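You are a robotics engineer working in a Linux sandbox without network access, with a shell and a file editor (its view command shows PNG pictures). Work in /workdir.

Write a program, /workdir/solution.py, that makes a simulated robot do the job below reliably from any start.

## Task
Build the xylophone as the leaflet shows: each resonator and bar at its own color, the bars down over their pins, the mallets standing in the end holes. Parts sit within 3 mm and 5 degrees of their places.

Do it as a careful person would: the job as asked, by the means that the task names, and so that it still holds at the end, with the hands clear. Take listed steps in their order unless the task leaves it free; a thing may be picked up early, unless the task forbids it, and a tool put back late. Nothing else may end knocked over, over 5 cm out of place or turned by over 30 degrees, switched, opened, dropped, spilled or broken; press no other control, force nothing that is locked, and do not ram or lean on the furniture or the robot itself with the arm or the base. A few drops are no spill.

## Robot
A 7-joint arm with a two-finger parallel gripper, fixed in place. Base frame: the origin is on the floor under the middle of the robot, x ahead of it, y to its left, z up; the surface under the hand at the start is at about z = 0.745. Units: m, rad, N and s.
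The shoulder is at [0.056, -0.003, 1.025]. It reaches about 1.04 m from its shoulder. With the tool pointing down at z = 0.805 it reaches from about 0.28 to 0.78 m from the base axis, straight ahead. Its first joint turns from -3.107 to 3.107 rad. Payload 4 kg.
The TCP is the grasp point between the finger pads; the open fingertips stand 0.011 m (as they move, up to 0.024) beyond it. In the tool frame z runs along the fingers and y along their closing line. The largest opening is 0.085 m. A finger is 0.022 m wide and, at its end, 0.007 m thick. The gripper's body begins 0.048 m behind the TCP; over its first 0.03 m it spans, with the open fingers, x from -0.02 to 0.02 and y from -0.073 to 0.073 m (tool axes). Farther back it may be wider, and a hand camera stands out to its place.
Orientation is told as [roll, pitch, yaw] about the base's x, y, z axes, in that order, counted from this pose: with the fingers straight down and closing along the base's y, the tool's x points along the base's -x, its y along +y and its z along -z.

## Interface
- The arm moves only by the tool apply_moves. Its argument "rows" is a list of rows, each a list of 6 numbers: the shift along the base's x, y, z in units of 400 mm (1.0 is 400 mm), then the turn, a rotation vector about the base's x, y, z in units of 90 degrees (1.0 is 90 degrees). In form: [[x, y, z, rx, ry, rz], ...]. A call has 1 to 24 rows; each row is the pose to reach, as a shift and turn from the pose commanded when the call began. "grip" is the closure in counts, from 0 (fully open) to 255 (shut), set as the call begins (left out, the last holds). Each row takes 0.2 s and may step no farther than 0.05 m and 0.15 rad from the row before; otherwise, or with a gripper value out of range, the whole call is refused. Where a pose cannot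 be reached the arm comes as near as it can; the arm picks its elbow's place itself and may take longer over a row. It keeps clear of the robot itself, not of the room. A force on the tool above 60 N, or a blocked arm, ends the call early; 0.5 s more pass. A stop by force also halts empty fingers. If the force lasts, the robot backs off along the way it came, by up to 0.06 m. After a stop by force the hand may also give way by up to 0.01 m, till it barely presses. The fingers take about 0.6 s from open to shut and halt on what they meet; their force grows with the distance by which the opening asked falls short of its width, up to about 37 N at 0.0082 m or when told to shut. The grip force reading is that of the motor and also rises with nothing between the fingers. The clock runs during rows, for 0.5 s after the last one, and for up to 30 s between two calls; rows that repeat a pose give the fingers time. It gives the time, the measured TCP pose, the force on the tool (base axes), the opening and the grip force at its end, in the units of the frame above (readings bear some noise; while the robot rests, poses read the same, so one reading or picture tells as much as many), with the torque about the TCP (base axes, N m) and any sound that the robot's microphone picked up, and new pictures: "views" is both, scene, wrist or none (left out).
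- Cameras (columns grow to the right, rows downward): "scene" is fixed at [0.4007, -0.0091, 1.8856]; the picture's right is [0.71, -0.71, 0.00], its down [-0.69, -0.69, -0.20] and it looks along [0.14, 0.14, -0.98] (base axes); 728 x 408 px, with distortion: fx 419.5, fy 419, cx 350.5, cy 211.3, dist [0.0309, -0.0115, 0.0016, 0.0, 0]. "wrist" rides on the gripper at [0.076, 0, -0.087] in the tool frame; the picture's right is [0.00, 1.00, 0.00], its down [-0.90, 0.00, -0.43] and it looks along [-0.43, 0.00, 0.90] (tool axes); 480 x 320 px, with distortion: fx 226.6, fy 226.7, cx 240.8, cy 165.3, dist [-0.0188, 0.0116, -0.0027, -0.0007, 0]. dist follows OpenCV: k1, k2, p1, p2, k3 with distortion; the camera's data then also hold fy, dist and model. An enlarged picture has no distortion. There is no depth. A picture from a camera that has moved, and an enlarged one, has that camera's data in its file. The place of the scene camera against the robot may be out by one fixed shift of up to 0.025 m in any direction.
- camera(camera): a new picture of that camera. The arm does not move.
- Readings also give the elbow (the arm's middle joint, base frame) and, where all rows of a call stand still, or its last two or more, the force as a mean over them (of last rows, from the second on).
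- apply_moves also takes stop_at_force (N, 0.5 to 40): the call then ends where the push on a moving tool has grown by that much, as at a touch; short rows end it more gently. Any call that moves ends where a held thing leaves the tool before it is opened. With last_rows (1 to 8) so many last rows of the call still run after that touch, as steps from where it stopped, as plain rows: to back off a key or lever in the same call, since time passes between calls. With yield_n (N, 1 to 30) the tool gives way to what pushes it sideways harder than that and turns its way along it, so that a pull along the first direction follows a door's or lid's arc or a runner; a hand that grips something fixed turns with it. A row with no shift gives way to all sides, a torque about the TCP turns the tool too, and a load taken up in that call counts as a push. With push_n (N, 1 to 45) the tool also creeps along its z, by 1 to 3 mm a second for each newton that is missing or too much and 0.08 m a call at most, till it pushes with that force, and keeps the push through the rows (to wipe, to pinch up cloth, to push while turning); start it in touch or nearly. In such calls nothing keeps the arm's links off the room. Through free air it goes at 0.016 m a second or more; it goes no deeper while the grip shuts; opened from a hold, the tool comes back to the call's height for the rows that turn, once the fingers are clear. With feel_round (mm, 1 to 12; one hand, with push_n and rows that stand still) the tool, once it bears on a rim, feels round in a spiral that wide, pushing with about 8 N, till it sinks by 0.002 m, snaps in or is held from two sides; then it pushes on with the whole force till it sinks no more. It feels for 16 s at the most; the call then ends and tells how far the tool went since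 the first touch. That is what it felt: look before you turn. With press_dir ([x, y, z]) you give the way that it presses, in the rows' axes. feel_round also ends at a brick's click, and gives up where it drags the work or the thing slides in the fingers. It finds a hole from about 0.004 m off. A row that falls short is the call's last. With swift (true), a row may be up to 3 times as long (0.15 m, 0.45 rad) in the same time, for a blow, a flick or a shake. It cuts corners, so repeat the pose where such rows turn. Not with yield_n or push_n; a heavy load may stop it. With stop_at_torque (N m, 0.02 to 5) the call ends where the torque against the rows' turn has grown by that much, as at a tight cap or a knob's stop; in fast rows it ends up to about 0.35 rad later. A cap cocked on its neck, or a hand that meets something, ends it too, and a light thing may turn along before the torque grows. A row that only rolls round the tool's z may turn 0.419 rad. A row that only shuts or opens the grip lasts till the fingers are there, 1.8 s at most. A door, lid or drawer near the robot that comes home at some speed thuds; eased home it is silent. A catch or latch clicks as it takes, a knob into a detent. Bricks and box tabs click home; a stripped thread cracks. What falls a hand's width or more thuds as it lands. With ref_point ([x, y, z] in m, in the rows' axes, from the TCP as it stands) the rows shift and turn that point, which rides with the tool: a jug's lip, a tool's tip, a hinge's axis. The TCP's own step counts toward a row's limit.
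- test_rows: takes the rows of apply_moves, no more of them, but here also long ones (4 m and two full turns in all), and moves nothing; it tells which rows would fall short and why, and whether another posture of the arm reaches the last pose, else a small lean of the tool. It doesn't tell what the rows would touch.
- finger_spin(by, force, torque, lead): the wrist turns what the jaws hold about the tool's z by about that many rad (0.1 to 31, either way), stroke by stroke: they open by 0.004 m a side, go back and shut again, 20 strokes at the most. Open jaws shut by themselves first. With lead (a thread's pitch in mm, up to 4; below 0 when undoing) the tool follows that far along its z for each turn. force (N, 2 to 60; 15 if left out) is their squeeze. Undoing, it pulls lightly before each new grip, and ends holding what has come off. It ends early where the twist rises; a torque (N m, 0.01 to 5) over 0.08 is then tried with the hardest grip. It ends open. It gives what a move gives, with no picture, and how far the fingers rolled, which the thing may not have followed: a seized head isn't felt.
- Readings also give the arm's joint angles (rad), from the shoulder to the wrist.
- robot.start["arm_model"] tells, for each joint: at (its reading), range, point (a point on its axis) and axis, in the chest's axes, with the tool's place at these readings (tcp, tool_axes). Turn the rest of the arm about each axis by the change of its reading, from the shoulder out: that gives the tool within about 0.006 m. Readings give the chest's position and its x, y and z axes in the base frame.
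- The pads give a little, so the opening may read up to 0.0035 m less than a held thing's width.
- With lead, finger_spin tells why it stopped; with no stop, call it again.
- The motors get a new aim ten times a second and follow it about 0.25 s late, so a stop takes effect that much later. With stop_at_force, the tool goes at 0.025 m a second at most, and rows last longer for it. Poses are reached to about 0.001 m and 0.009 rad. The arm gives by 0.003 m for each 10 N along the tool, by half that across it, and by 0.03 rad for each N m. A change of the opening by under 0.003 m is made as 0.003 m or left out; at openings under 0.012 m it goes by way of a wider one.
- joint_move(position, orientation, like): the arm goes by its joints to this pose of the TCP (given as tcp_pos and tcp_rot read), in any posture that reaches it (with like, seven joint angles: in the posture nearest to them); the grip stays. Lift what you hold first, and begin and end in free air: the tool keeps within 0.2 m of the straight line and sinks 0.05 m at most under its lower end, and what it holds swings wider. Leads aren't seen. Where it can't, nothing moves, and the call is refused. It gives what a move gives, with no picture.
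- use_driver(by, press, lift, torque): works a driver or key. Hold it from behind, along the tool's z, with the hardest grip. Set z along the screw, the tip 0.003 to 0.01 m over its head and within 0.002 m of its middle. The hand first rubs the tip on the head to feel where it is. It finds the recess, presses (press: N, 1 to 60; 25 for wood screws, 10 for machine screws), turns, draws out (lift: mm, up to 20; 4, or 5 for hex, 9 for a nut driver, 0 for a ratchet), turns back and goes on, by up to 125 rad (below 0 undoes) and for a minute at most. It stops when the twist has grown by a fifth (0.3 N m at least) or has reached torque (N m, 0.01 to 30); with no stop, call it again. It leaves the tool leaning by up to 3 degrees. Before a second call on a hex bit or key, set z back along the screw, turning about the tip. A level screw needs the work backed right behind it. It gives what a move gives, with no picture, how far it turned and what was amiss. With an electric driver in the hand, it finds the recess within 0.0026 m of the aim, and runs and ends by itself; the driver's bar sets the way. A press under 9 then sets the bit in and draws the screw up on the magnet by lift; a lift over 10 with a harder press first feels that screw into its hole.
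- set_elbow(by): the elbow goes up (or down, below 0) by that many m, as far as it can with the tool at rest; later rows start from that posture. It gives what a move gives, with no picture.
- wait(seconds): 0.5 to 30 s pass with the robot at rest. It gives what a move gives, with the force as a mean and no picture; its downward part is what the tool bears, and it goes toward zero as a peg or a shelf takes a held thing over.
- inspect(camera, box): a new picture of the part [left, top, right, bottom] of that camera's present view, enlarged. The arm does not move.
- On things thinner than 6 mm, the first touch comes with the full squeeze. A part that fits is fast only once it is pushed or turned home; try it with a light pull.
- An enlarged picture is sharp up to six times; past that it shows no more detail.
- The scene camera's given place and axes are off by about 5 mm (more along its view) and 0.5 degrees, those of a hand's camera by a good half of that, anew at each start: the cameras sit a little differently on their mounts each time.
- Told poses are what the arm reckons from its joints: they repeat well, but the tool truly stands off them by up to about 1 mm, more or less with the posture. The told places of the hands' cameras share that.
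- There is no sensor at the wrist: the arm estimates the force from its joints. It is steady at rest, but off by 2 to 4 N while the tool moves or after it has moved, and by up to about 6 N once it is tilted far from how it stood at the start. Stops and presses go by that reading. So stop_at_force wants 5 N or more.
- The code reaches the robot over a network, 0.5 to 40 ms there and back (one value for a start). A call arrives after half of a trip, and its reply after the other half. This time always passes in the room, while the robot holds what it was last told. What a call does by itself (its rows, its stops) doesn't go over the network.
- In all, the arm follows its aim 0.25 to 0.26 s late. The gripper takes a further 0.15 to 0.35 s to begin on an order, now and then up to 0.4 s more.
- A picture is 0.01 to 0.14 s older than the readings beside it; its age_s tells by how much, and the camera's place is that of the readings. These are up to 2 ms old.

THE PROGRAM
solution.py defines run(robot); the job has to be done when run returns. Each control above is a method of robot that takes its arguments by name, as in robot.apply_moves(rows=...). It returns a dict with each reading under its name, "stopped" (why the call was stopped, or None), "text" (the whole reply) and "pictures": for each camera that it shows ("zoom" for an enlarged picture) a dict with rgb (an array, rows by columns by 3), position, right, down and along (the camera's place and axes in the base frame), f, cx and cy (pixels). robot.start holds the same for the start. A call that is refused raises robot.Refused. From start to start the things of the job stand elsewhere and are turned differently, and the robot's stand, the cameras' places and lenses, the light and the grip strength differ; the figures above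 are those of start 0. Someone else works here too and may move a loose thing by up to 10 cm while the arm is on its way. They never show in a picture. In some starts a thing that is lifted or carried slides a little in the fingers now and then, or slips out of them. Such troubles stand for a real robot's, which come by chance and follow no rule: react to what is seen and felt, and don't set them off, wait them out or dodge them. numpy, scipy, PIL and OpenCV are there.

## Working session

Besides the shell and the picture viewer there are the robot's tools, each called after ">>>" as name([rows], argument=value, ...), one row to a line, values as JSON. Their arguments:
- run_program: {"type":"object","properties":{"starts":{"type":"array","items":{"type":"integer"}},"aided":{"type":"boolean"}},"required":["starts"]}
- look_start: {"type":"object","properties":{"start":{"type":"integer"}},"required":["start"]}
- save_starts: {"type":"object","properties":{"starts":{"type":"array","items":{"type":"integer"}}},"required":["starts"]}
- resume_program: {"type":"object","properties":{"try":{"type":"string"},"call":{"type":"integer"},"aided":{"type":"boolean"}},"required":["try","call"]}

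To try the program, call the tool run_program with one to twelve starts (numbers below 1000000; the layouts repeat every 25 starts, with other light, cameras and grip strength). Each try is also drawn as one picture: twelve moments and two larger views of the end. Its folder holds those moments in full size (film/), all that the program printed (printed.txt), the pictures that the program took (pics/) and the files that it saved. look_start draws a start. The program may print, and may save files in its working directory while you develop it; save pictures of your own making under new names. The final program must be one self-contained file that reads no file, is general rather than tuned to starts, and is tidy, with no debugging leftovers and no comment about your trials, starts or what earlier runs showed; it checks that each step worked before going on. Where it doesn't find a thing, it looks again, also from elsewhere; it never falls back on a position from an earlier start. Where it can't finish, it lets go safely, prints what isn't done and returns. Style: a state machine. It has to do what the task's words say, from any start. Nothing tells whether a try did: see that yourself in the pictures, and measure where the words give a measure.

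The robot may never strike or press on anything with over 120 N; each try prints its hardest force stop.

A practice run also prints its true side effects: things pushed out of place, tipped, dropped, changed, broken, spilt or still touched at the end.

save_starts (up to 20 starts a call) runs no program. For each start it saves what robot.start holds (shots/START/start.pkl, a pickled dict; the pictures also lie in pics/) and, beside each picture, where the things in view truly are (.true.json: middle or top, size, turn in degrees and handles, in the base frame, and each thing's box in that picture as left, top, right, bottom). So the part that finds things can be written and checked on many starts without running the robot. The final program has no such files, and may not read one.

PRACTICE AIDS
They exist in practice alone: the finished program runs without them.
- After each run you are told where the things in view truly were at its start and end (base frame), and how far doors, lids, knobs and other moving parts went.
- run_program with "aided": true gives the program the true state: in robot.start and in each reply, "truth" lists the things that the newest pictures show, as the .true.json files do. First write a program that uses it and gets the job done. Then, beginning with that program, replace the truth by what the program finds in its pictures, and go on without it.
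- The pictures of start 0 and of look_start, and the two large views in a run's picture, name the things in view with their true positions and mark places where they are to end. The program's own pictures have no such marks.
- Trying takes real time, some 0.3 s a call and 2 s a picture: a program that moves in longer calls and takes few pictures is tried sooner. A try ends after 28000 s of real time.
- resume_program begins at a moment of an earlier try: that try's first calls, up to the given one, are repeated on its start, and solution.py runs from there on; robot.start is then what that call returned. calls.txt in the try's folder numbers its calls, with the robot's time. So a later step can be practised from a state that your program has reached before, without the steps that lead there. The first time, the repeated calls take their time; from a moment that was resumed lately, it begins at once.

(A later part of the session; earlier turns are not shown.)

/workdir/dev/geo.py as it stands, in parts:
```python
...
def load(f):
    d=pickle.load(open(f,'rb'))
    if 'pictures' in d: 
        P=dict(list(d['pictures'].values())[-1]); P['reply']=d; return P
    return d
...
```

```bash
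cd /workdir/dev; ls -la . src; cat src/10_base.py
```

```text
.:
total 24
drwxr-xr-x 3 agent agent 4096 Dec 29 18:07 .
drwxr-xr-x 7 agent agent 4096 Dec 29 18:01 ..
-rw-r--r-- 1 agent agent 2870 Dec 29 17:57 base.py
-rw-r--r-- 1 agent agent 3068 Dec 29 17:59 cal0.py
-rw-r--r-- 1 agent agent 1787 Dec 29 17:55 geo.py
drwxr-xr-x 2 agent agent 4096 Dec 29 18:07 src

src:
total 40
drwxr-xr-x 2 agent agent  4096 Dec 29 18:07 .
drwxr-xr-x 3 agent agent  4096 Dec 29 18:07 ..
-rw-r--r-- 1 agent agent 14671 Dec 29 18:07 10_base.py
-rw-r--r-- 1 agent agent  5861 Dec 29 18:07 20_arm.py
-rw-r--r-- 1 agent agent  2551 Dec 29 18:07 30_frame.py
-rw-r--r-- 1 agent agent  2452 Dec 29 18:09 t_collect.py
"""Builds the xylophone as its leaflet shows: resonators, pin rails, bars, mallets.

Every part is found in the hand camera's pictures by fitting a model of its edges. It is
looked at again just before it is gripped, measured in the fingers, lowered onto its place
under a force limit and checked there.
"""
from dataclasses import dataclass, field

import cv2
import numpy as np
from scipy.ndimage import gaussian_filter1d
from scipy.optimize import least_squares
from scipy.spatial.transform import Rotation

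MM = 1e-3
DEG = np.pi / 180
EX, EY, EZ = np.eye(3)

# ---------------------------------------------------------------- the kit (m)
# The frame's axes lie in the middle of its deck: x from red to pink, y to the back, z up.
TABLE_Z = 0.745
TRAY_HEIGHT = 0.010
DECK_HEIGHT = 0.085
DECK_Z = TABLE_Z + DECK_HEIGHT
DECK_HALF = (0.162, 0.056)
FRAME_HALF = (0.195, 0.066)
NOTE_X = (np.arange(8) - 3.5) * 0.040
MARK_HALF, MARK_Y = (0.0127, 0.0046), 0.0245
SOCKET_RADIUS = 0.0132
DOWEL_X, DOWEL_HEIGHT, RAIL_Y = 0.159, 0.012, 0.043
END_HOLE_X, END_HOLE_RADIUS = 0.180, 0.0045

COLOURS = ("red", "orange", "yellow", "green", "teal", "blue", "purple", "pink")
PAINT = np.array([(200, 48, 45), (250, 125, 42), (235, 185, 50), (70, 125, 52),
                  (45, 135, 122), (52, 72, 138), (112, 55, 128), (245, 130, 152)])
WOOD = (205, 130, 68)

# ---------------------------------------------------------------- the robot (m)
SHOULDER = np.array([0.058, 0.0, 1.025])
WRIST_TO_TCP = 0.310
REACH = (0.27, 0.722)


# ================================================================ geometry
def turn(axis, angle=1.0):
    return Rotation.from_rotvec(np.asarray(axis, float) * angle).as_matrix()


def rotvec(R):
    return Rotation.from_matrix(R).as_rotvec()


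def unit(v):
    return v / np.maximum(np.linalg.norm(v, axis=-1, keepdims=True), 1e-12)


def wrap(angle):
    return (angle + np.pi) % (2 * np.pi) - np.pi


def bearing(v):
    return np.arctan2(v[1], v[0])


def level(angle):
    return np.array([np.cos(angle), np.sin(angle), 0.0])


def swing(a, b):
    """The least rotation that takes direction a to direction b."""
    axis = np.cross(a, b)
    return turn(unit(axis), np.arctan2(np.linalg.norm(axis), np.dot(a, b)))


class Pose:
    """A rigid transform; `pose @ other` chains poses or maps rows of points."""

    def __init__(self, t=(0, 0, 0), R=np.eye(3)):
        self.t, self.R = np.array(t, float), np.array(R, float)

    def __matmul__(self, other):
        if isinstance(other, Pose):
            return Pose(self.R @ other.t + self.t, self.R @ other.R)
        return np.asarray(other) @ self.R.T + self.t

    @property
    def inv(self):
        return Pose(-self.t @ self.R, self.R.T)

    @property
    def yaw(self):
        return bearing(self.R[:, 0])

    @property
    def tilt(self):
        return np.arccos(np.clip(self.R[2, 2], -1, 1))

    def shifted(self, by):
        return Pose(self.t + by, self.R)

    def nudged(self, step):
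        """Shifted by step[:3] and turned by step[3:], both in its own axes."""
        return self @ Pose(step[:3], turn(step[3:]))


def flat(position, yaw=0.0):
    return Pose(position, turn(EZ, yaw))


def down(heading, lean=(0, 0, 0)):
    """Tool axes: fingers down, the camera's side toward `heading`, then turned by `lean`."""
    return turn(lean) @ turn(EZ, heading) @ np.diag([1.0, -1.0, -1.0])


def heading_and_lean(pose):
    """Undoes `down`; the heading is counted the way round that the wrist can take."""
    tip = swing(-EZ, pose.R[:, 2])
    ahead = bearing(wrist_of(pose) - SHOULDER)
    return ahead + wrap(bearing(tip.T @ pose.R[:, 0]) - ahead), rotvec(tip)


def wrist_of(tool):
    return tool.t - WRIST_TO_TCP * tool.R[:, 2]


def in_reach(tool, spare=0.0):
    arm = wrist_of(tool) - SHOULDER
    twist = abs(heading_and_lean(tool)[0] - bearing(arm))
    return REACH[0] + spare < np.linalg.norm(arm) < REACH[1] - spare and twist < 162 * DEG


def within_reach(tool):
    """The pose, drawn toward the shoulder or pushed from it as far as the arm needs."""
    arm = wrist_of(tool) - SHOULDER
    near, far = (np.sqrt(max(r * r - arm[2] ** 2, 0.05)) for r in REACH)
    span = np.hypot(*arm[:2])
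    return tool.shifted(level(bearing(arm)) * (np.clip(span, near + 0.01, far - 0.005) - span))


def between(a, b, step=0.04, twist=0.13):
    """Poses from a (left out) to b, close enough together to be rows."""
    (head_a, lean_a), (head_b, lean_b) = heading_and_lean(a), heading_and_lean(b)
    angle = abs(head_b - head_a) + np.linalg.norm(lean_b - lean_a)
    count = int(np.ceil(max(np.linalg.norm(b.t - a.t) / step, angle / twist, 1)))
    return [Pose(a.t + s * (b.t - a.t),
                 down(head_a + s * (head_b - head_a), lean_a + s * (lean_b - lean_a)))
            for s in np.arange(1, count + 1) / count]


@dataclass
class Box:
    pose: Pose
    half: np.ndarray

    @staticmethod
    def spanning(pose, low, high):
        low, high = np.array(low), np.array(high)
        return Box(pose @ Pose((low + high) / 2), np.abs(high - low) / 2)

    def distance(self, points):
        out = np.abs(self.pose.inv @ points) - self.half
        return np.linalg.norm(np.maximum(out, 0), axis=-1) + np.minimum(out.max(axis=-1), 0)

    def hides(self, eye, points):
        start = self.pose.inv @ eye
        ray = self.pose.inv @ points - start + 1e-12
        ends = np.stack([(-self.half - start) / ray, (self.half - start) / ray])
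        enter, leave = ends.min(axis=0).max(axis=-1), ends.max(axis=0).min(axis=-1)
        return (enter < leave) & (enter < 1) & (leave > 0)

    def surface(self, spacing):
        ticks = [np.linspace(-h, h, int(2 * h / spacing) + 2) for h in self.half]
        points = np.stack(np.meshgrid(*ticks), axis=-1).reshape(-1, 3)
        return self.pose @ points[np.any(np.abs(points) > self.half - 1e-9, axis=1)]


# ================================================================ the hand's shape
def tip_depth(gap):
    """How far the fingertips stand beyond the TCP."""
    return np.interp(gap, [0.015, 0.025, 0.031, 0.041, 0.052, 0.070, 0.085],
                     [0.024, 0.0237, 0.023, 0.022, 0.0204, 0.016, 0.0105])


def finger_boxes(tool, gap):
    tip, inner = tip_depth(gap), gap / 2
    shapes = [(0.011, inner, inner + 0.0075, tip - 0.038, tip),
              (0.009, inner + 0.007, inner + 0.017, tip - 0.045, tip - 0.014),
              (0.015, inner + 0.001, inner + 0.026, tip - 0.060, tip - 0.037),
              (0.020, 0.0, 0.053 + gap / 4, -0.085, min(tip - 0.060, -0.040))]
    return [Box.spanning(tool, (-x, side * y0, z0), (x, side * y1, z1))
            for side in (-1, 1) for x, y0, y1, z0, z1 in shapes]


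# ================================================================ pictures
def to_lab(rgb):
    return cv2.cvtColor(np.asarray(rgb, np.float32) / 255, cv2.COLOR_RGB2Lab)


def told_camera(picture):
    axes = np.column_stack([picture[name] for name in ("right", "down", "along")])
    return Pose(picture["position"], Rotation.from_matrix(axes).as_matrix())


class View:
    """A picture without distortion, with the true pose of its camera."""

    def __init__(self, picture, camera, tool=None, gap=0.0):
        self.rgb = picture["rgb"]
        self.lab = to_lab(self.rgb)
        self.f, self.centre = picture["f"], np.array([picture["cx"], picture["cy"]])
        self.camera, self.tool = camera, tool
        self.size = np.array(self.rgb.shape[1::-1])
        self.screens = finger_boxes(tool, gap) if tool else []

    def project(self, points):
        local = self.camera.inv @ points
        return self.f * local[..., :2] / np.maximum(local[..., 2:], 1e-3) + self.centre

    def on_level(self, pixel, z):
        ray = self.camera.R @ np.append((np.asarray(pixel) - self.centre) / self.f, 1)
        return self.camera.t + ray * (z - self.camera.t[2]) / ray[2]

    def sees(self, points, screens=(), border=3):
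        pixels = self.project(points)
        seen = np.all((pixels > border) & (pixels < self.size - 1 - border), axis=-1)
        for box in [*self.screens, *screens]:
            seen &= ~box.hides(self.camera.t, points)
        return seen

    def read(self, pixels, image=None):
        """Values of the image at a two-dimensional array of pixel positions."""
        return cv2.remap(self.lab if image is None else image, pixels.astype(np.float32), None,
                         cv2.INTER_LINEAR, borderMode=cv2.BORDER_REPLICATE)

    def pixel_size(self, point):
        return (self.camera.inv @ point)[2] / self.f


def grid_on(pose, half, step):
    """A grid of points on the xy plane of a pose; x runs along the rows."""
    x, y = (np.arange(-round(h / step), round(h / step) + 1) * step for h in half)
    return pose @ np.stack([*np.meshgrid(x, y), np.zeros((len(y), len(x)))], axis=-1)


# ================================================================ fitting models to edges
@dataclass
class Edges:
    """Points on the borders of even faces, with the way along and the way into the face."""
    points: np.ndarray
    along: np.ndarray
    inward: np.ndarray
    face: np.ndarray

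    @staticmethod
    def of(points, along, inward, face):
        along, inward = (np.broadcast_to(v, points.shape) for v in (along, inward))
        return Edges(points, along, inward, np.full(len(points), face))

    @staticmethod
    def joined(pieces):
        return Edges(*(np.concatenate(c) for c in zip(*(vars(p).values() for p in pieces))))

    def __getitem__(self, keep):
        return Edges(*(column[keep] for column in vars(self).values()))

    def placed(self, pose):
        return Edges(pose @ self.points, self.along @ pose.R.T, self.inward @ pose.R.T, self.face)


def line(a, b, inward, face, count):
    a, b = np.array(a, float), np.array(b, float)
    share = (np.arange(count)[:, None] + 0.5) / count
    return Edges.of(a + share * (b - a), unit(b - a), inward, face)


def oblong(centre, half, face, counts):
    pieces = []
    for side in (-1, 1):
        for along, across, long, wide, count in ((EX, EY, half[0], half[1], counts[0]),
                                                 (EY, EX, half[1], half[0], counts[1])):
            middle, reach = centre + side * wide * across, (long - 1 * MM) * along
            pieces.append(line(middle - reach, middle + reach, -side * across, face, count))
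    return Edges.joined(pieces)


def circle(centre, radius, face, count, hole=False, span=(0, 2 * np.pi)):
    angle = span[0] + (np.arange(count) + 0.5) / count * (span[1] - span[0])
    out = np.column_stack([np.cos(angle), np.sin(angle), np.zeros(count)])
    return Edges.of(centre + radius * out, np.cross(EZ, out), out if hole else -out, face)


def find_edges(view, edges, reach):
    """Looks across each edge for where its face's colour ends: places, normals, strengths."""
    at = view.project(edges.points)
    along = unit(view.project(edges.points + 0.1 * MM * edges.along) - at)
    normal = along[:, ::-1] * (1, -1)
    inside = view.project(edges.points + 0.1 * MM * edges.inward) - at
    normal *= np.where((normal * inside).sum(axis=1) > 0, -1, 1)[:, None]
    pad = 6
    offsets = np.arange(-np.ceil(2 * reach) - pad, np.ceil(2 * reach) + pad + 1) / 2
    across = at[:, None] + normal[:, None] * offsets[:, None]
    profile = sum(view.read(across + k * along[:, None]) for k in (-1, 0, 1)) / 3
    slope = 2 * np.linalg.norm(gaussian_filter1d(profile, 1.7, axis=1, order=1), axis=2)
    before = np.roll(profile, 4, axis=1)
    usual = np.zeros((len(at), 3))
    sample = len(offsets) // 2 - int(min(reach, 3)) - 4
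    for face in np.unique(edges.face):
        usual[edges.face == face] = np.median(profile[edges.face == face, sample], axis=0)
    odd = np.linalg.norm((before - usual[:, None]) * (0.7, 1, 1), axis=2)
    peak = (slope >= np.roll(slope, 1, axis=1)) & (slope > np.roll(slope, -1, axis=1))
    merit = peak * np.sqrt(slope) / (1 + (odd / 10) ** 2) / (1 + (offsets / reach) ** 2)
    rows, best = np.arange(len(at)), merit[:, pad:-pad].argmax(axis=1) + pad
    left, top, right = (slope[rows, best + k] for k in (-1, 0, 1))
    fine = np.clip((left - right) / (2 * np.minimum(left - 2 * top + right, -1e-6)), -0.5, 0.5)
    strength = np.clip((top - 0.8) / 2.0, 0, 1) * peak[rows, best] * (odd[rows, best] < 30)
    return at + normal * (offsets[best] + fine / 2)[:, None], normal, strength


@dataclass
class Fit:
    pose: Pose
    support: float = 0.0
    count: int = 0


def fit(views, model, start, sigma, reach, screens=()):
    """The pose near `start` at which the model's edges lie on those of the views.

    `model(eye)` gives the edges that show from a point in the model's axes; `sigma` is how far
    the start may be off, along and about its own axes.
    """
    sigma = np.maximum(np.array(sigma, float), 1e-7)
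    step, support, count = np.zeros(6), 0.0, 0
    for search in (reach, reach / 2, reach / 4, 0.0):
        pose, found = start.nudged(step), []
        for view in views:
            edges = model(pose.inv @ view.camera.t)
            edges = edges[view.sees(pose @ edges.points, screens, border=5)]
            if len(edges.points):
                world = edges.placed(pose)
                pixels = max(search / view.pixel_size(world.points.mean(axis=0)), 2.0)
                found.append((view, edges.points, pixels, *find_edges(view, world, pixels)))
        count = sum(len(entry[1]) for entry in found)
        if count < 8:
            return Fit(pose)
        strength = np.concatenate([entry[5] for entry in found])
        window = np.concatenate([np.full(len(entry[1]), entry[2]) for entry in found])

        def misses(trial):
            moved = start.nudged(trial)
            return np.concatenate([((view.project(moved @ points) - at) * normal).sum(axis=1)
                                   for view, points, _, at, normal, _ in found])

        for share in (0.6, 0.4, 0.25, 0.25):
            miss = misses(step)
            slopes = np.column_stack([(misses(step + 1e-5 * e) - miss) / 1e-5 for e in np.eye(6)])
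            weight = strength / (1 + (miss / (share * window)) ** 2) ** 2 / (share * window) ** 2 / 4
            normal_matrix = slopes.T @ (slopes * weight[:, None]) + np.diag(sigma ** -2)
            step = step - np.linalg.solve(normal_matrix, slopes.T @ (weight * miss) + step / sigma ** 2)
        support = float(np.mean(strength * (np.abs(misses(step)) < 1.0)))
    return Fit(start.nudged(step), support, count)


def leeway(shift, lift, tilt, spin):
    """A `sigma` for `fit`, from millimetres and degrees."""
    return np.r_[np.array([shift, shift, lift]) * MM, np.array([tilt, tilt, spin]) * DEG]
```

```bash
cd /workdir/dev; cat src/20_arm.py src/30_frame.py src/t_collect.py; cat geo.py
```

```text
# ================================================================ the arm
class Setback(Exception):
    """A step did not work out."""


class Arm:
    """Moves the tool, works the fingers and takes pictures."""

    def __init__(self, robot):
        self.robot = robot
        self.reading = robot.start
        self.aim = self.tool
        lens = robot.start["pictures"]["wrist"]
        self.lens = lens["f"], np.array([lens["cx"], lens["cy"]]), np.array(lens["rgb"].shape[1::-1])
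        axes = Rotation.from_matrix(np.array(robot.start["arm_model"]["tool_axes"]).T).as_matrix()
        self.told_mount = Pose(self.tool.t, axes).inv @ told_camera(lens)
        self.mount = self.told_mount
        self.tracking = []

    @property
    def tool(self):
        turned = Rotation.from_euler("xyz", self.reading["tcp_rot"]).as_matrix()
        return Pose(self.reading["tcp_pos"], turned @ down(np.pi))

    @property
    def gap(self):
        return self.reading["finger_gap"]

    def unfold(self, ahead):
        """Takes the posture with the elbow up and the wrist in the middle of its range."""
        self.follow(between(self.aim, self.aim.shifted(EZ * max(1.15 - self.aim.t[2], 0))))
        self.aim = Pose(SHOULDER * EX + 0.40 * level(ahead) + 1.12 * EZ, down(ahead))
        self.reading = self.robot.joint_move(position=self.aim.t.tolist(),
                                             orientation=[0, 0, float(wrap(ahead - np.pi))],
                                             like=[float(ahead), 0.2, 0, 1.4, 0, 1.5, 0])

    def follow(self, poses, gap=None, force=None):
        """Runs through the poses; False where a force or a joint's end stopped it."""
        options = {} if force is None else {"stop_at_force": force}
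        if gap is not None:
            options["grip"] = int(np.clip(round((0.0852 - gap) / 0.000334), 0, 255))
        while poses:
            start = self.aim
            count = next((i for i, pose in enumerate(poses[:24])
                          if np.linalg.norm(rotvec(pose.R @ start.R.T)) > 2.8), 24)
            batch, poses = poses[:count], poses[count:]
            rows = [[*(pose.t - start.t) / 0.4, *rotvec(pose.R @ start.R.T) / (np.pi / 2)]
                    for pose in batch]
            self.reading = self.robot.apply_moves(rows=np.array(rows).tolist(), **options)
            self.aim, tool = batch[-1], self.tool
            error = tool.t - self.aim.t
            twisted = np.linalg.norm(rotvec(tool.R @ self.aim.R.T)) > 0.03
            if self.reading["stopped"] or "out of reach" in self.reading["text"]:
                way = unit(self.aim.t - start.t)
                on_line = start.t + way * np.dot(tool.t - start.t, way)
                self.aim = Pose(on_line if np.linalg.norm(on_line - tool.t) < 2 * MM else tool.t,
                                tool.R if twisted else self.aim.R)
                return False
            if force is None:
                gain = 1.0 if np.linalg.norm(error) > 2 * MM else 0.2
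                self.aim = Pose(self.aim.t + gain * error, tool.R if twisted else self.aim.R)
        return True

    def move(self, *targets, gap=None, step=0.04, settle=2):
        poses = [self.aim]
        for target in targets:
            poses += between(poses[-1], target, step)
        if not self.follow(poses[1:] + poses[-1:] * settle, gap):
            raise Setback("the arm was stopped on its way")

    def creep(self, target, force=5.0, step=0.004):
        """Goes slowly to the target; False where it touched something before."""
        return self.follow(between(self.aim, target, step, twist=0.03), force=force)

    def grip(self, gap):
        self.follow([self.aim] * 4, gap)
        return self.gap

    def pixels_of(self, points, tool=None):
        f, centre, _ = self.lens
        local = ((tool or self.tool) @ self.mount).inv @ np.atleast_2d(points)
        return f * local[:, :2] / np.maximum(local[:, 2:], 1e-3) + centre

    def look(self, points=None, zoom=6.0):
        """A picture from the hand, enlarged as far as it still shows the points."""
        size = self.lens[2]
        low, high = np.zeros(2), size
        if points is not None:
            pixels = np.clip(self.pixels_of(points), 0, size)
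            low, high = pixels.min(axis=0), pixels.max(axis=0)
        extent = size * min(max(((high - low + 8) / size).max(), 1 / zoom), 1.0)
        return self.look_through(np.clip((low + high - extent) / 2, 0, size - extent), extent)

    def look_through(self, corner, extent):
        box = [int(round(v)) for v in (*corner, *(np.add(corner, extent)))]
        picture = self.robot.inspect(camera="wrist", box=box)["pictures"]["zoom"]
        tool = told_camera(picture) @ self.told_mount.inv
        return View(picture, tool @ self.mount, tool, self.gap)

    def look_ahead(self):
        """The largest picture that the fingers stay out of."""
        size = self.lens[2]
        return self.look_through((size[0] / 6, 0), size / 1.5)

    def look_from_above(self):
        rows, columns = self.robot.start["pictures"]["scene"]["rgb"].shape[:2]
        picture = self.robot.inspect(camera="scene", box=[0, 0, columns, rows])["pictures"]["zoom"]
        return View(picture, told_camera(picture))

    def vantage(self, point, heading, distance, lean=0.0):
        """A tool pose with the point in the middle of `look_ahead`, leaning as the reach needs."""
        outward = np.cross(level(bearing(point - SHOULDER)), EZ)
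        for extra in np.arange(0, 40, 5) * DEG:
            R = turn(outward, extra) @ down(heading, np.cross(level(heading), EZ) * lean)
            sight = R @ turn(EY, -11 * DEG) @ EZ
            tool = Pose(point - distance * sight - R @ self.mount.t, R)
            if np.linalg.norm(wrist_of(tool) - SHOULDER) < REACH[1]:
                break
        return within_reach(tool)


# ================================================================ finding the frame
def mark_edges(notes=range(8)):
    return Edges.joined([oblong(np.array([NOTE_X[n], side * MARK_Y, 0]), MARK_HALF, n, (5, 2))
                         for n in notes for side in (-1, 1)])


def search_frame(view, around, half=0.45):
    """The best match of the deck's colour marks near a point: its score and the frame's pose."""
    step = 3 * MM
    ground = grid_on(flat([*around[:2], DECK_Z]), (half, half), step)
    chroma = view.read(view.project(ground))[..., 1:] * view.sees(ground)[..., None]
    chroma -= cv2.blur(chroma, (15, 15))
    local = grid_on(Pose(), (0.165, 0.165), step)
    paints = (to_lab([PAINT])[0] - to_lab([[WOOD]])[0])[:, 1:]
    best = (-1.0, None)
    for yaw in np.arange(0, 360, 3) * DEG:
        x, y, _ = np.moveaxis(flat((0, 0, 0), yaw).inv @ local, -1, 0)
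        note = np.abs(x[..., None] - NOTE_X).argmin(axis=-1)
        painted = (np.abs(x - NOTE_X[note]) < MARK_HALF[0]) & (np.abs(np.abs(y) - MARK_Y) < MARK_HALF[1])
        pattern = cv2.GaussianBlur(paints[note] * painted[..., None], (0, 0), 0.8)
        pattern -= cv2.blur(pattern, (15, 15))
        deck = ((np.abs(x) < DECK_HALF[0]) & (np.abs(y) < 0.045)).astype(np.float32)
        match = cv2.matchTemplate(chroma, pattern * deck[..., None], cv2.TM_CCORR)
        power = cv2.matchTemplate((chroma ** 2).sum(axis=2) + 4, deck, cv2.TM_CCORR)
        score = match / np.sqrt(power * (pattern ** 2 * deck[..., None]).sum())
        row, column = np.unravel_index(score.argmax(), score.shape)
        if score[row, column] > best[0]:
            middle = len(local) // 2
            best = (float(score[row, column]), flat(ground[row + middle, column + middle], yaw))
    return best


def calibrate(mount, tools, sightings, frame):
    """The camera's true mount and the frame's pose, from its pose in the camera at each tool pose."""
    corners = np.array([(x, y, 0) for x in (-0.14, 0.14) for y in (-0.03, 0.03)])

    def misses(x):
        true_mount, true_frame = mount.nudged(x[:6]), frame.nudged(np.r_[x[6:9], 0, 0, x[9]])
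        gaps = [(tool @ true_mount @ seen) @ corners - true_frame @ corners
                for tool, seen in zip(tools, sightings)]
        return np.r_[np.ravel(gaps) / (0.7 * MM), x[:3] / (4 * MM), x[3:6] / (0.6 * DEG),
                     (true_frame.t[2] - DECK_Z) / (1 * MM)]

    x = least_squares(misses, np.zeros(10), loss="soft_l1", x_scale=MM).x
    return mount.nudged(x[:6]), frame.nudged(np.r_[x[6:9], 0, 0, x[9]])

import pickle
LOG=open('log.txt','w')
import builtins
def print(*a): builtins.print(*a,file=LOG,flush=True)
def run(robot):
    np.set_printoptions(precision=2,suppress=True)
    arm=Arm(robot)
    top=arm.look_from_above()
    s,F=search_frame(top,np.array([.35,0,0]),.8); print('scene',s,F.t,F.yaw/DEG)
    truth=[t for t in robot.start['truth'] if 'frame' in t['name']][0]
    arm.unfold(bearing(F.t-SHOULDER) if s>.35 else 0)
    marks=mark_edges()
    for spot in [F.t]*(s>.35)+[SHOULDER*EX+.52*level(a*DEG)+DECK_Z*EZ for a in (0,-45,45)]:
        for k in range(2):
            arm.move(arm.vantage(spot,bearing(spot-SHOULDER),.34,10*DEG))
            v=arm.look()
            s,F=search_frame(v,spot)
            r=fit([v],lambda e:marks,F,leeway(5,5,0,2),4*MM);F=r.pose; print('wrist',s,r.support,r.count)
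            if r.support>.8 and r.count>150 or s<.35: break
            spot=F.t
        if r.support>.8 and r.count>150: break
    h=F.yaw+np.pi/2
    tools=[];seen=[]
    cs=F@np.array([(x,y,0) for x in (-.165,.165) for y in (-.04,.04)])
    for u,dh,lean in [(0,0,0),(0,80,0),(0,-80,0),(-.1,0,.3),(.1,0,.3)]:
        R=down(h+dh*DEG,F.R[:,0]*lean)
        arm.move(within_reach(Pose(F@np.array([u,0,0])-R[:,2]*(.135 if not lean else .15),R)),settle=4)
        v=arm.look(cs)
        r=fit([v],lambda e:marks,F,leeway(5,3,0,2),5*MM)
        r=fit([v],lambda e:marks,r.pose,leeway(5,5,2,2),2*MM)
        print(u,dh,lean,r.support,r.count,r.pose.t*1e3,r.pose.yaw/DEG,v.f)
        tools.append(v.tool);seen.append(v.camera.inv@r.pose)
    arm.mount,F=calibrate(arm.mount,tools,seen,F)
    d=arm.told_mount.inv@arm.mount
    print('CAL',d.t*1e3,rotvec(d.R)/DEG,'F',F.t*1e3,F.yaw/DEG,truth['centre'],truth['yaw'])
    for t,s in zip(tools,seen): 
        e=F.inv@t@arm.mount@s; print('  ',e.t*1e3,rotvec(e.R)/DEG)
    views=[]
    arm.move(within_reach(arm.aim.shifted(EZ*.1)))
    for u,w,dh in [(-.33,-.07,90),(-.3,.06,0),(-.3,-.16,0),(0,-.14,0),(.3,-.16,0),(.33,.04,0),(.36,-.07,-90),(-.08,.16,0)]:
        p=F@np.array([u,w,-DECK_HEIGHT])
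        arm.move(arm.vantage(p,h+dh*DEG,.44,8*DEG if w<.1 else 25*DEG))
        v=arm.look_ahead()
        views.append(dict(rgb=v.rgb,f=v.f,cx=v.centre[0],cy=v.centre[1],cam=(v.camera.t,v.camera.R),tool=(v.tool.t,v.tool.R)))
    pickle.dump(dict(views=views,F=(F.t,F.R),told=(arm.told_mount.t,arm.told_mount.R),mount=(arm.mount.t,arm.mount.R),truth=robot.start['truth']),open('survey.pkl','wb'))
import numpy as np, cv2, pickle, json
def load(f):
    d=pickle.load(open(f,'rb'))
    if 'pictures' in d: 
        P=dict(list(d['pictures'].values())[-1]); P['reply']=d; return P
    return d
def loadpng(f):
    P={k:(np.array(v) if isinstance(v,list) else v) for k,v in json.load(open(f[:-4]+'.json')).items()}
    P['rgb']=cv2.imread(f)[:,:,::-1].copy(); return P
def axes(P):
    A=np.array([P['right'],P['down'],P['along']],float); U,_,V=np.linalg.svd(A); return U@V
def proj(P,X):
    c=(np.asarray(X)-P['position'])@axes(P).T
    x,y=c[...,0]/c[...,2],c[...,1]/c[...,2]
    if 'dist' in P:
        k1,k2,p1,p2,k3=P['dist']; r=x*x+y*y; g=1+k1*r+k2*r*r
        x,y=x*g+2*p1*x*y+p2*(r+2*x*x),y*g+p1*(r+2*y*y)+2*p2*x*y
    return np.stack([P['f']*x+P['cx'],P.get('fy',P['f'])*y+P['cy']],-1)
def ray(P,u,v):
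    d=np.array([(u-P['cx'])/P['f'],(v-P['cy'])/P['f'],1])@axes(P); return d/np.linalg.norm(d)
def onz(P,u,v,z):
    d=ray(P,u,v); return P['position']+d*(z-P['position'][2])/d[2]
def tri(obs):
    A=np.zeros((3,3));b=np.zeros(3)
    for P,u,v in obs:
        d=ray(P,u,v);M=np.eye(3)-np.outer(d,d);A+=M;b+=M@P['position']
    X=np.linalg.solve(A,b)
    return X,[np.linalg.norm(np.cross(X-P['position'],ray(P,u,v))) for P,u,v in obs]
def rect(P,c,yaw,ext,res,grid=0):
    xs=np.arange(-ext[0],ext[0],res);ys=np.arange(-ext[1],ext[1],res)
    gx,gy=np.meshgrid(xs,-ys)
    X=np.stack([c[0]+gx*np.cos(yaw)-gy*np.sin(yaw),c[1]+gx*np.sin(yaw)+gy*np.cos(yaw),gx*0+c[2]],-1)
    uv=proj(P,X).astype(np.float32)
    im=cv2.remap(P['rgb'],uv[...,0],uv[...,1],cv2.INTER_LINEAR)
    if grid:
        for k in np.arange(-40,41)*grid:
            im[:8,np.abs(xs-k)<res/2]=255; im[np.abs(ys-k)<res/2,:8]=255
    return im
def show(im,f='/workdir/pics/a.png'): cv2.imwrite(f,im[:,:,::-1])
```

```bash
cd /workdir/runs; for s in 1 6 16 21 2; do echo == $s; cat 010_start$s/log.txt; done; ls 010_start1 010_start1/pics
```

```text
== 1
scene 0.36295652389526367 [0.27 0.33 0.83] 84.0
wrist 0.30513378977775574 0.24031400680541992 119
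wrist 0.8056620359420776 1.0 224
0 0 0 1.0 224 [612.26   7.   836.84] -86.3613895120686 303.4
0 80 0 0.3393275737762451 194 [616.91   7.43 836.87] -86.38056861797345 269.6
0 -80 0 0.3329464793205261 196 [613.6    9.37 836.78] -86.41465413385025 269.4
-0.1 0 0.3 1.0 224 [611.16   7.18 839.14] -86.40062847896763 347.8
0.1 0 0.3 1.0 224 [609.88   6.24 838.3 ] -86.37878215367583 351.4
CAL [-0.63 -5.72  6.82] [-0.21 -0.28  0.32] F [614.5    8.63 829.16] -86.75753886213221 [0.604, 0.008, 0.793] -87.0
   [-0.1  -0.93 -0.66] [ 0.41 -0.03 -0.01]
   [-0.26  1.01 -0.65] [-0.09 -0.03 -0.03]
   [ 0.32  1.03 -0.7 ] [ 0.29 -0.11 -0.06]
   [-0.37 -0.28  2.01] [0.3  0.04 0.  ]
   [ 0.47 -0.38  1.98] [ 0.19 -0.1   0.03]
== 6
scene 0.8543438911437988 [0.62 0.04 0.83] -93.00000000000003
wrist 0.7606993913650513 0.9955357313156128 224
0 0 0 1.0 224 [604.43  37.3  830.15] -92.90314662317685 305.0
0 80 0 1.0 192 [608.94  39.7  830.14] -92.9413848259222 268.9
0 -80 0 0.4478799104690552 196 [610.25  39.67 830.27] -92.99254152818087 269.4
-0.1 0 0.3 1.0 224 [604.54  37.31 830.2 ] -92.94630279461614 351.2
0.1 0 0.3 1.0 224 [604.27  37.57 829.53] -92.92536455862864 348.2
CAL [-1.13 -3.04  3.15] [-0.18 -0.24  0.04] F [606.57  39.54 826.33] -93.02671564110572 [0.606, 0.041, 0.793] -93.0
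   [ 0.28 -1.32 -0.08] [ 0.04 -0.03 -0.01]
   [-1.33  0.47 -0.13] [-0.09  0.06 -0.05]
   [0.   5.83 0.06] [ 0.34  0.01 -0.1 ]
   [ 0.21 -0.25 -0.05] [-0.02  0.02  0.01]
   [-0.04 -0.28  0.08] [-0.13 -0.08  0.03]
== 16
scene 0.8909189701080322 [0.58 0.   0.83] -87.0
wrist 0.7969161868095398 1.0 224
0 0 0 1.0 224 [597.12 -10.38 834.14] -86.73177754124586 303.4
0 80 0 1.0 192 [595.77  -2.92 834.18] -86.76041191863855 269.6
0 -80 0 0.4521196484565735 194 [599.25 -10.48 834.37] -86.77049003018071 269.4
-0.1 0 0.3 1.0 224 [596.41 -10.32 835.11] -86.67218325266778 347.9
0.1 0 0.3 1.0 224 [595.22 -10.29 835.85] -86.68011649839885 349.9
CAL [-1.7   0.35  5.25] [-0.02  0.06  0.35] F [594.63  -8.66 829.91] -87.01880699795097 [0.592, -0.009, 0.793] -87.0
   [ 0.57 -0.24 -0.33] [0.07 0.03 0.  ]
   [-3.28 -0.22 -0.31] [ 0.01  0.05 -0.03]
   [-0.75  5.29 -0.11] [-0.13  0.04 -0.04]
   [ 0.55 -0.09  0.26] [-0.01  0.03  0.01]
   [ 0.45 -0.11  0.6 ] [-0.06 -0.12  0.  ]
== 21
scene 0.7638422250747681 [ 0.54 -0.12  0.83] -93.00000000000003
wrist 0.7511062622070312 0.9910714030265808 224
0 0 0 1.0 224 [ 546.99 -109.37  827.04] -95.20867922559958 304.2
0 80 0 0.43213337659835815 195 [ 543.94 -108.47  827.22] -95.22778672561589 269.6
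0 -80 0 1.0 196 [ 549.66 -103.53  827.04] -95.25661766805807 268.7
-0.1 0 0.3 1.0 224 [ 548.54 -109.51  825.73] -95.20435406268581 349.0
0.1 0 0.3 0.9821428656578064 224 [ 547.9  -109.36  825.81] -95.19444655214386 349.1
CAL [ 0.02 -0.16 -4.24] [ 0.12 -0.03  0.16] F [ 549.37 -108.93  830.41] -95.36705980219472 [0.553, -0.108, 0.793] -95.0
   [0.6  0.08 0.25] [0.09 0.02 0.  ]
   [-2.36 -5.08  0.41] [ 0.05 -0.06 -0.02]
   [-3.02  0.27  0.22] [ 0.05 -0.03 -0.04]
   [ 0.63  0.23 -0.53] [0.05 0.09 0.  ]
   [ 0.53  0.13 -0.4 ] [ 0.11 -0.06  0.01]
== 2
scene 0.8346961736679077 [0.59 0.01 0.83] -87.0
wrist 0.7830373048782349 0.9988659620285034 224
0 0 0 1.0 224 [599.05  -1.62 827.62] -85.88530857069577 303.4
0 80 0 0.9948979616165161 196 [602.07  -2.9  827.5 ] -85.9235474664722 269.6
0 -80 0 1.0 196 [599.29   1.87 826.95] -85.93314059434314 268.7
-0.1 0 0.3 1.0 224 [600.06  -1.61 827.3 ] -85.90343315800972 349.0
0.1 0 0.3 1.0 224 [599.91  -1.65 826.62] -85.93179856062217 349.1
CAL [-0.13 -0.62 -3.64] [ 0.06 -0.27  0.  ] F [601.22  -0.24 830.36] -86.00066123274271 [0.601, 0.0, 0.793] -86.0
   [-0.01  0.11  0.19] [ 0.23 -0.   -0.  ]
   [ 0.16 -0.14  0.06] [-0.14 -0.07 -0.04]
   [-0.14 -0.16 -0.47] [ 0.26 -0.08 -0.05]
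   [-0.02  0.09 -0.02] [ 0.04 -0.02  0.06]
   [0.01 0.09 0.22] [-0.11 -0.08  0.03]
010_start1:
calls.txt
film
film.png
log.txt
pics
printed.txt
solution.py
survey.pkl

010_start1/pics:
000_scene.json
000_scene.png
000_wrist.json
000_wrist.png
001_zoom.json
001_zoom.png
006_zoom.json
006_zoom.png
009_zoom.json
009_zoom.png
011_zoom.json
011_zoom.png
014_zoom.json
014_zoom.png
018_zoom.json
018_zoom.png
021_zoom.json
021_zoom.png
023_zoom.json
023_zoom.png
027_zoom.json
027_zoom.png
029_zoom.json
029_zoom.png
032_zoom.json
032_zoom.png
034_zoom.json
034_zoom.png
037_zoom.json
037_zoom.png
039_zoom.json
039_zoom.png
042_zoom.json
042_zoom.png
044_zoom.json
044_zoom.png
```

```bash
cd /workdir/dev; cat > sv.py <<'E'
import sys,pickle,numpy as np,cv2
d=pickle.load(open(sys.argv[1],'rb'))
ims=[v['rgb'] for v in d['views']]
while len(ims)%3: ims.append(ims[0]*0)
cv2.imwrite('/workdir/pics/a.png',np.vstack([np.hstack(ims[i:i+3]) for i in range(0,len(ims),3)])[:,:,::-1])
E
python3 sv.py ../runs/010_start2/survey.pkl; cp ../pics/a.png ../pics/b.png; python3 sv.py ../runs/010_start20/survey.pkl
```

```text
(no output)
```

View /workdir/pics/b.png

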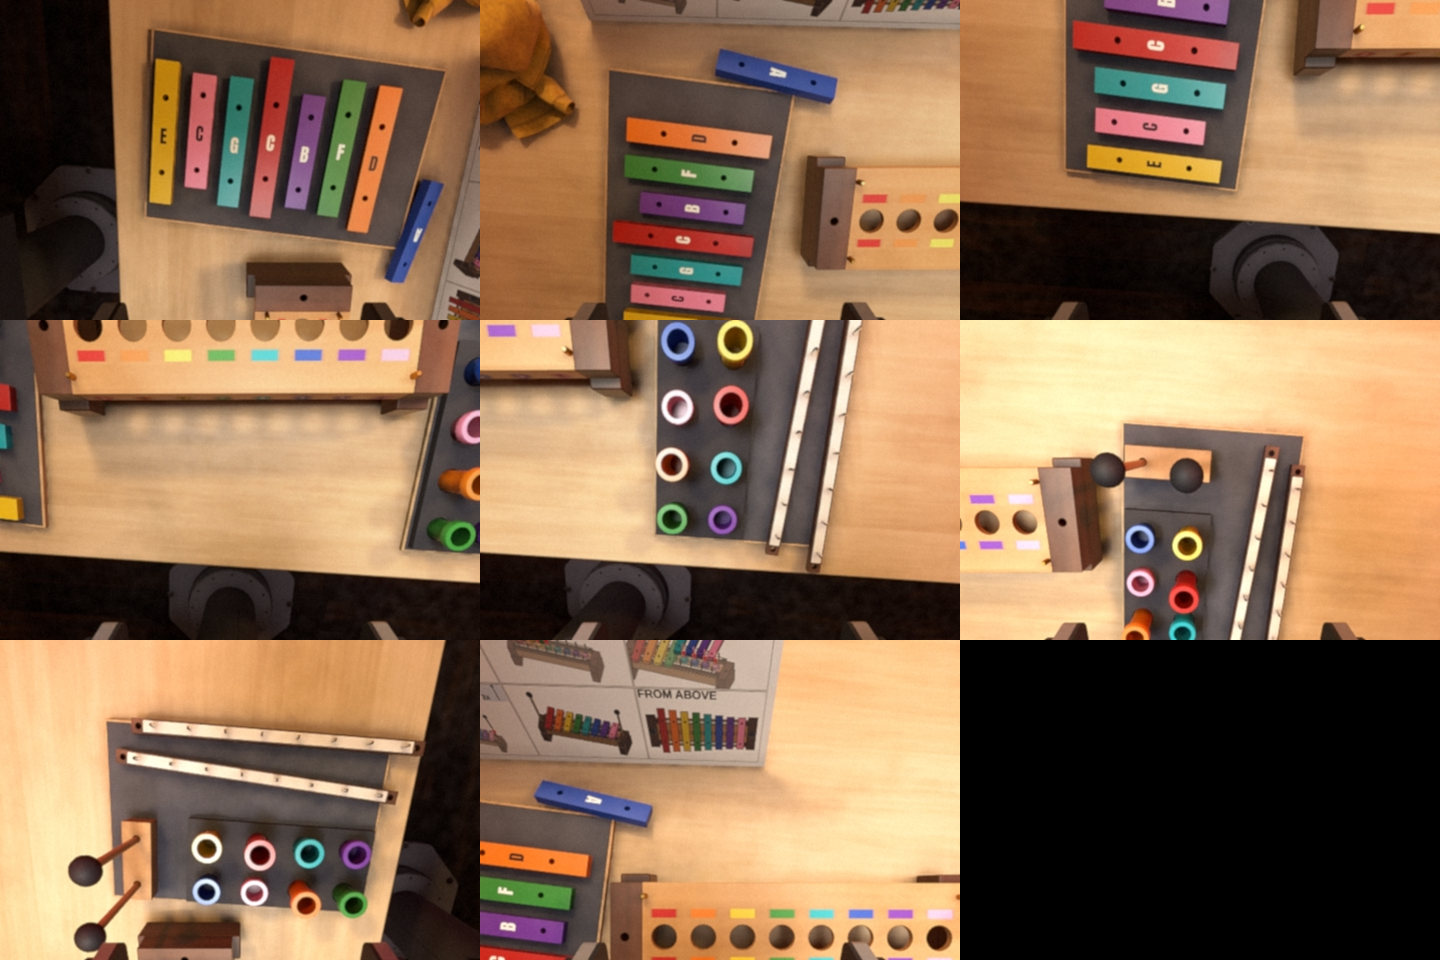

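View /workdir/pics/a.png

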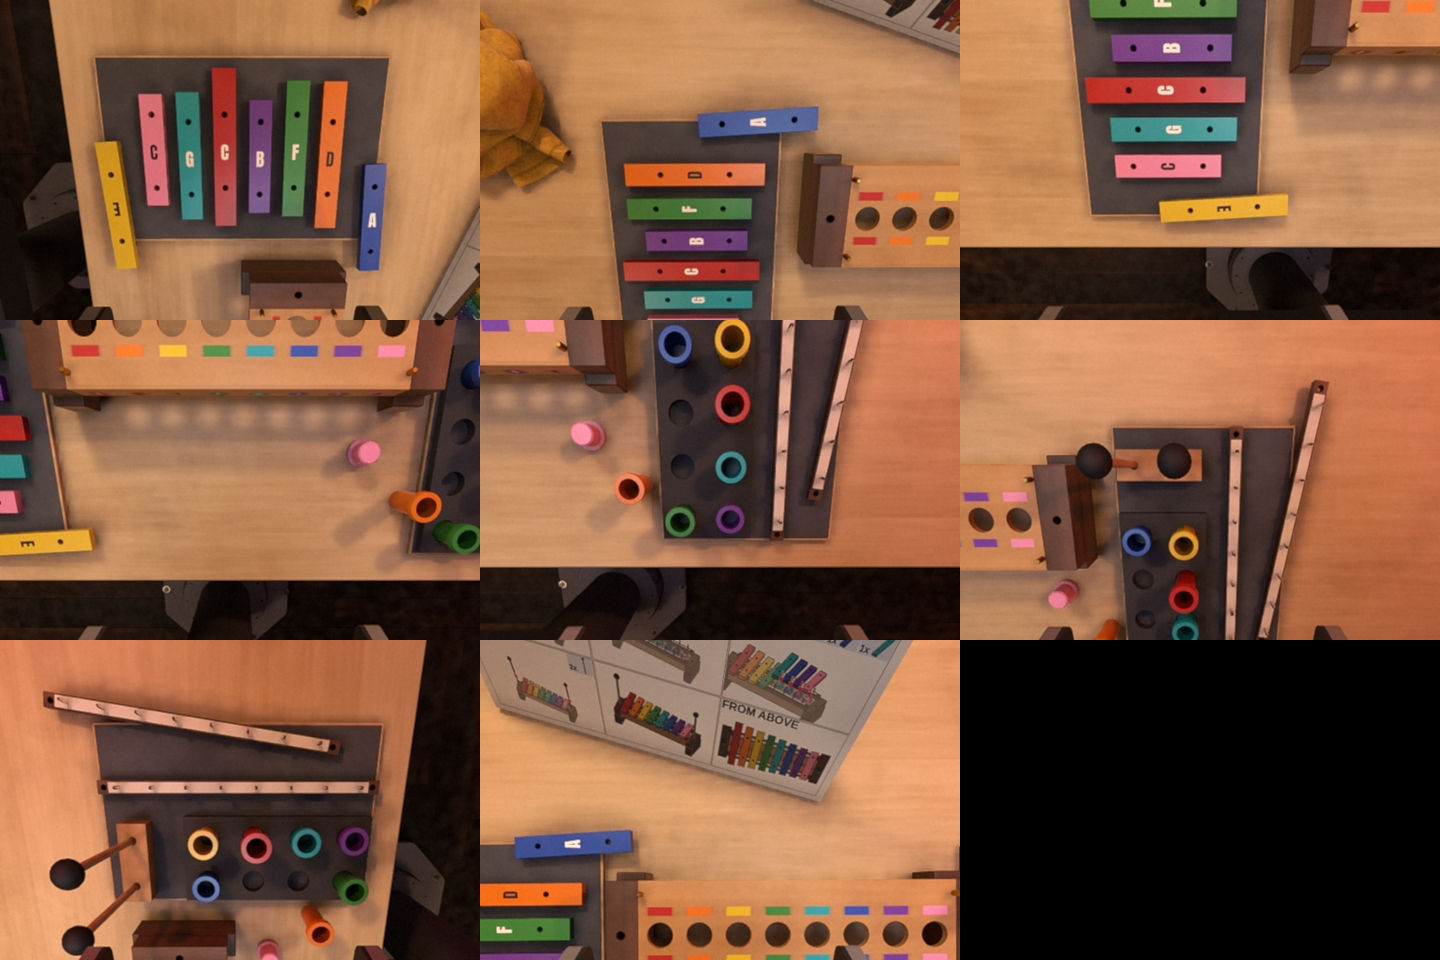

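```bash
cd /workdir/dev; python3 sv.py ../runs/010_start12/survey.pkl; cp ../pics/a.png ../pics/b.png; python3 sv.py ../runs/010_start17/survey.pkl
```

```text
(no output)
```

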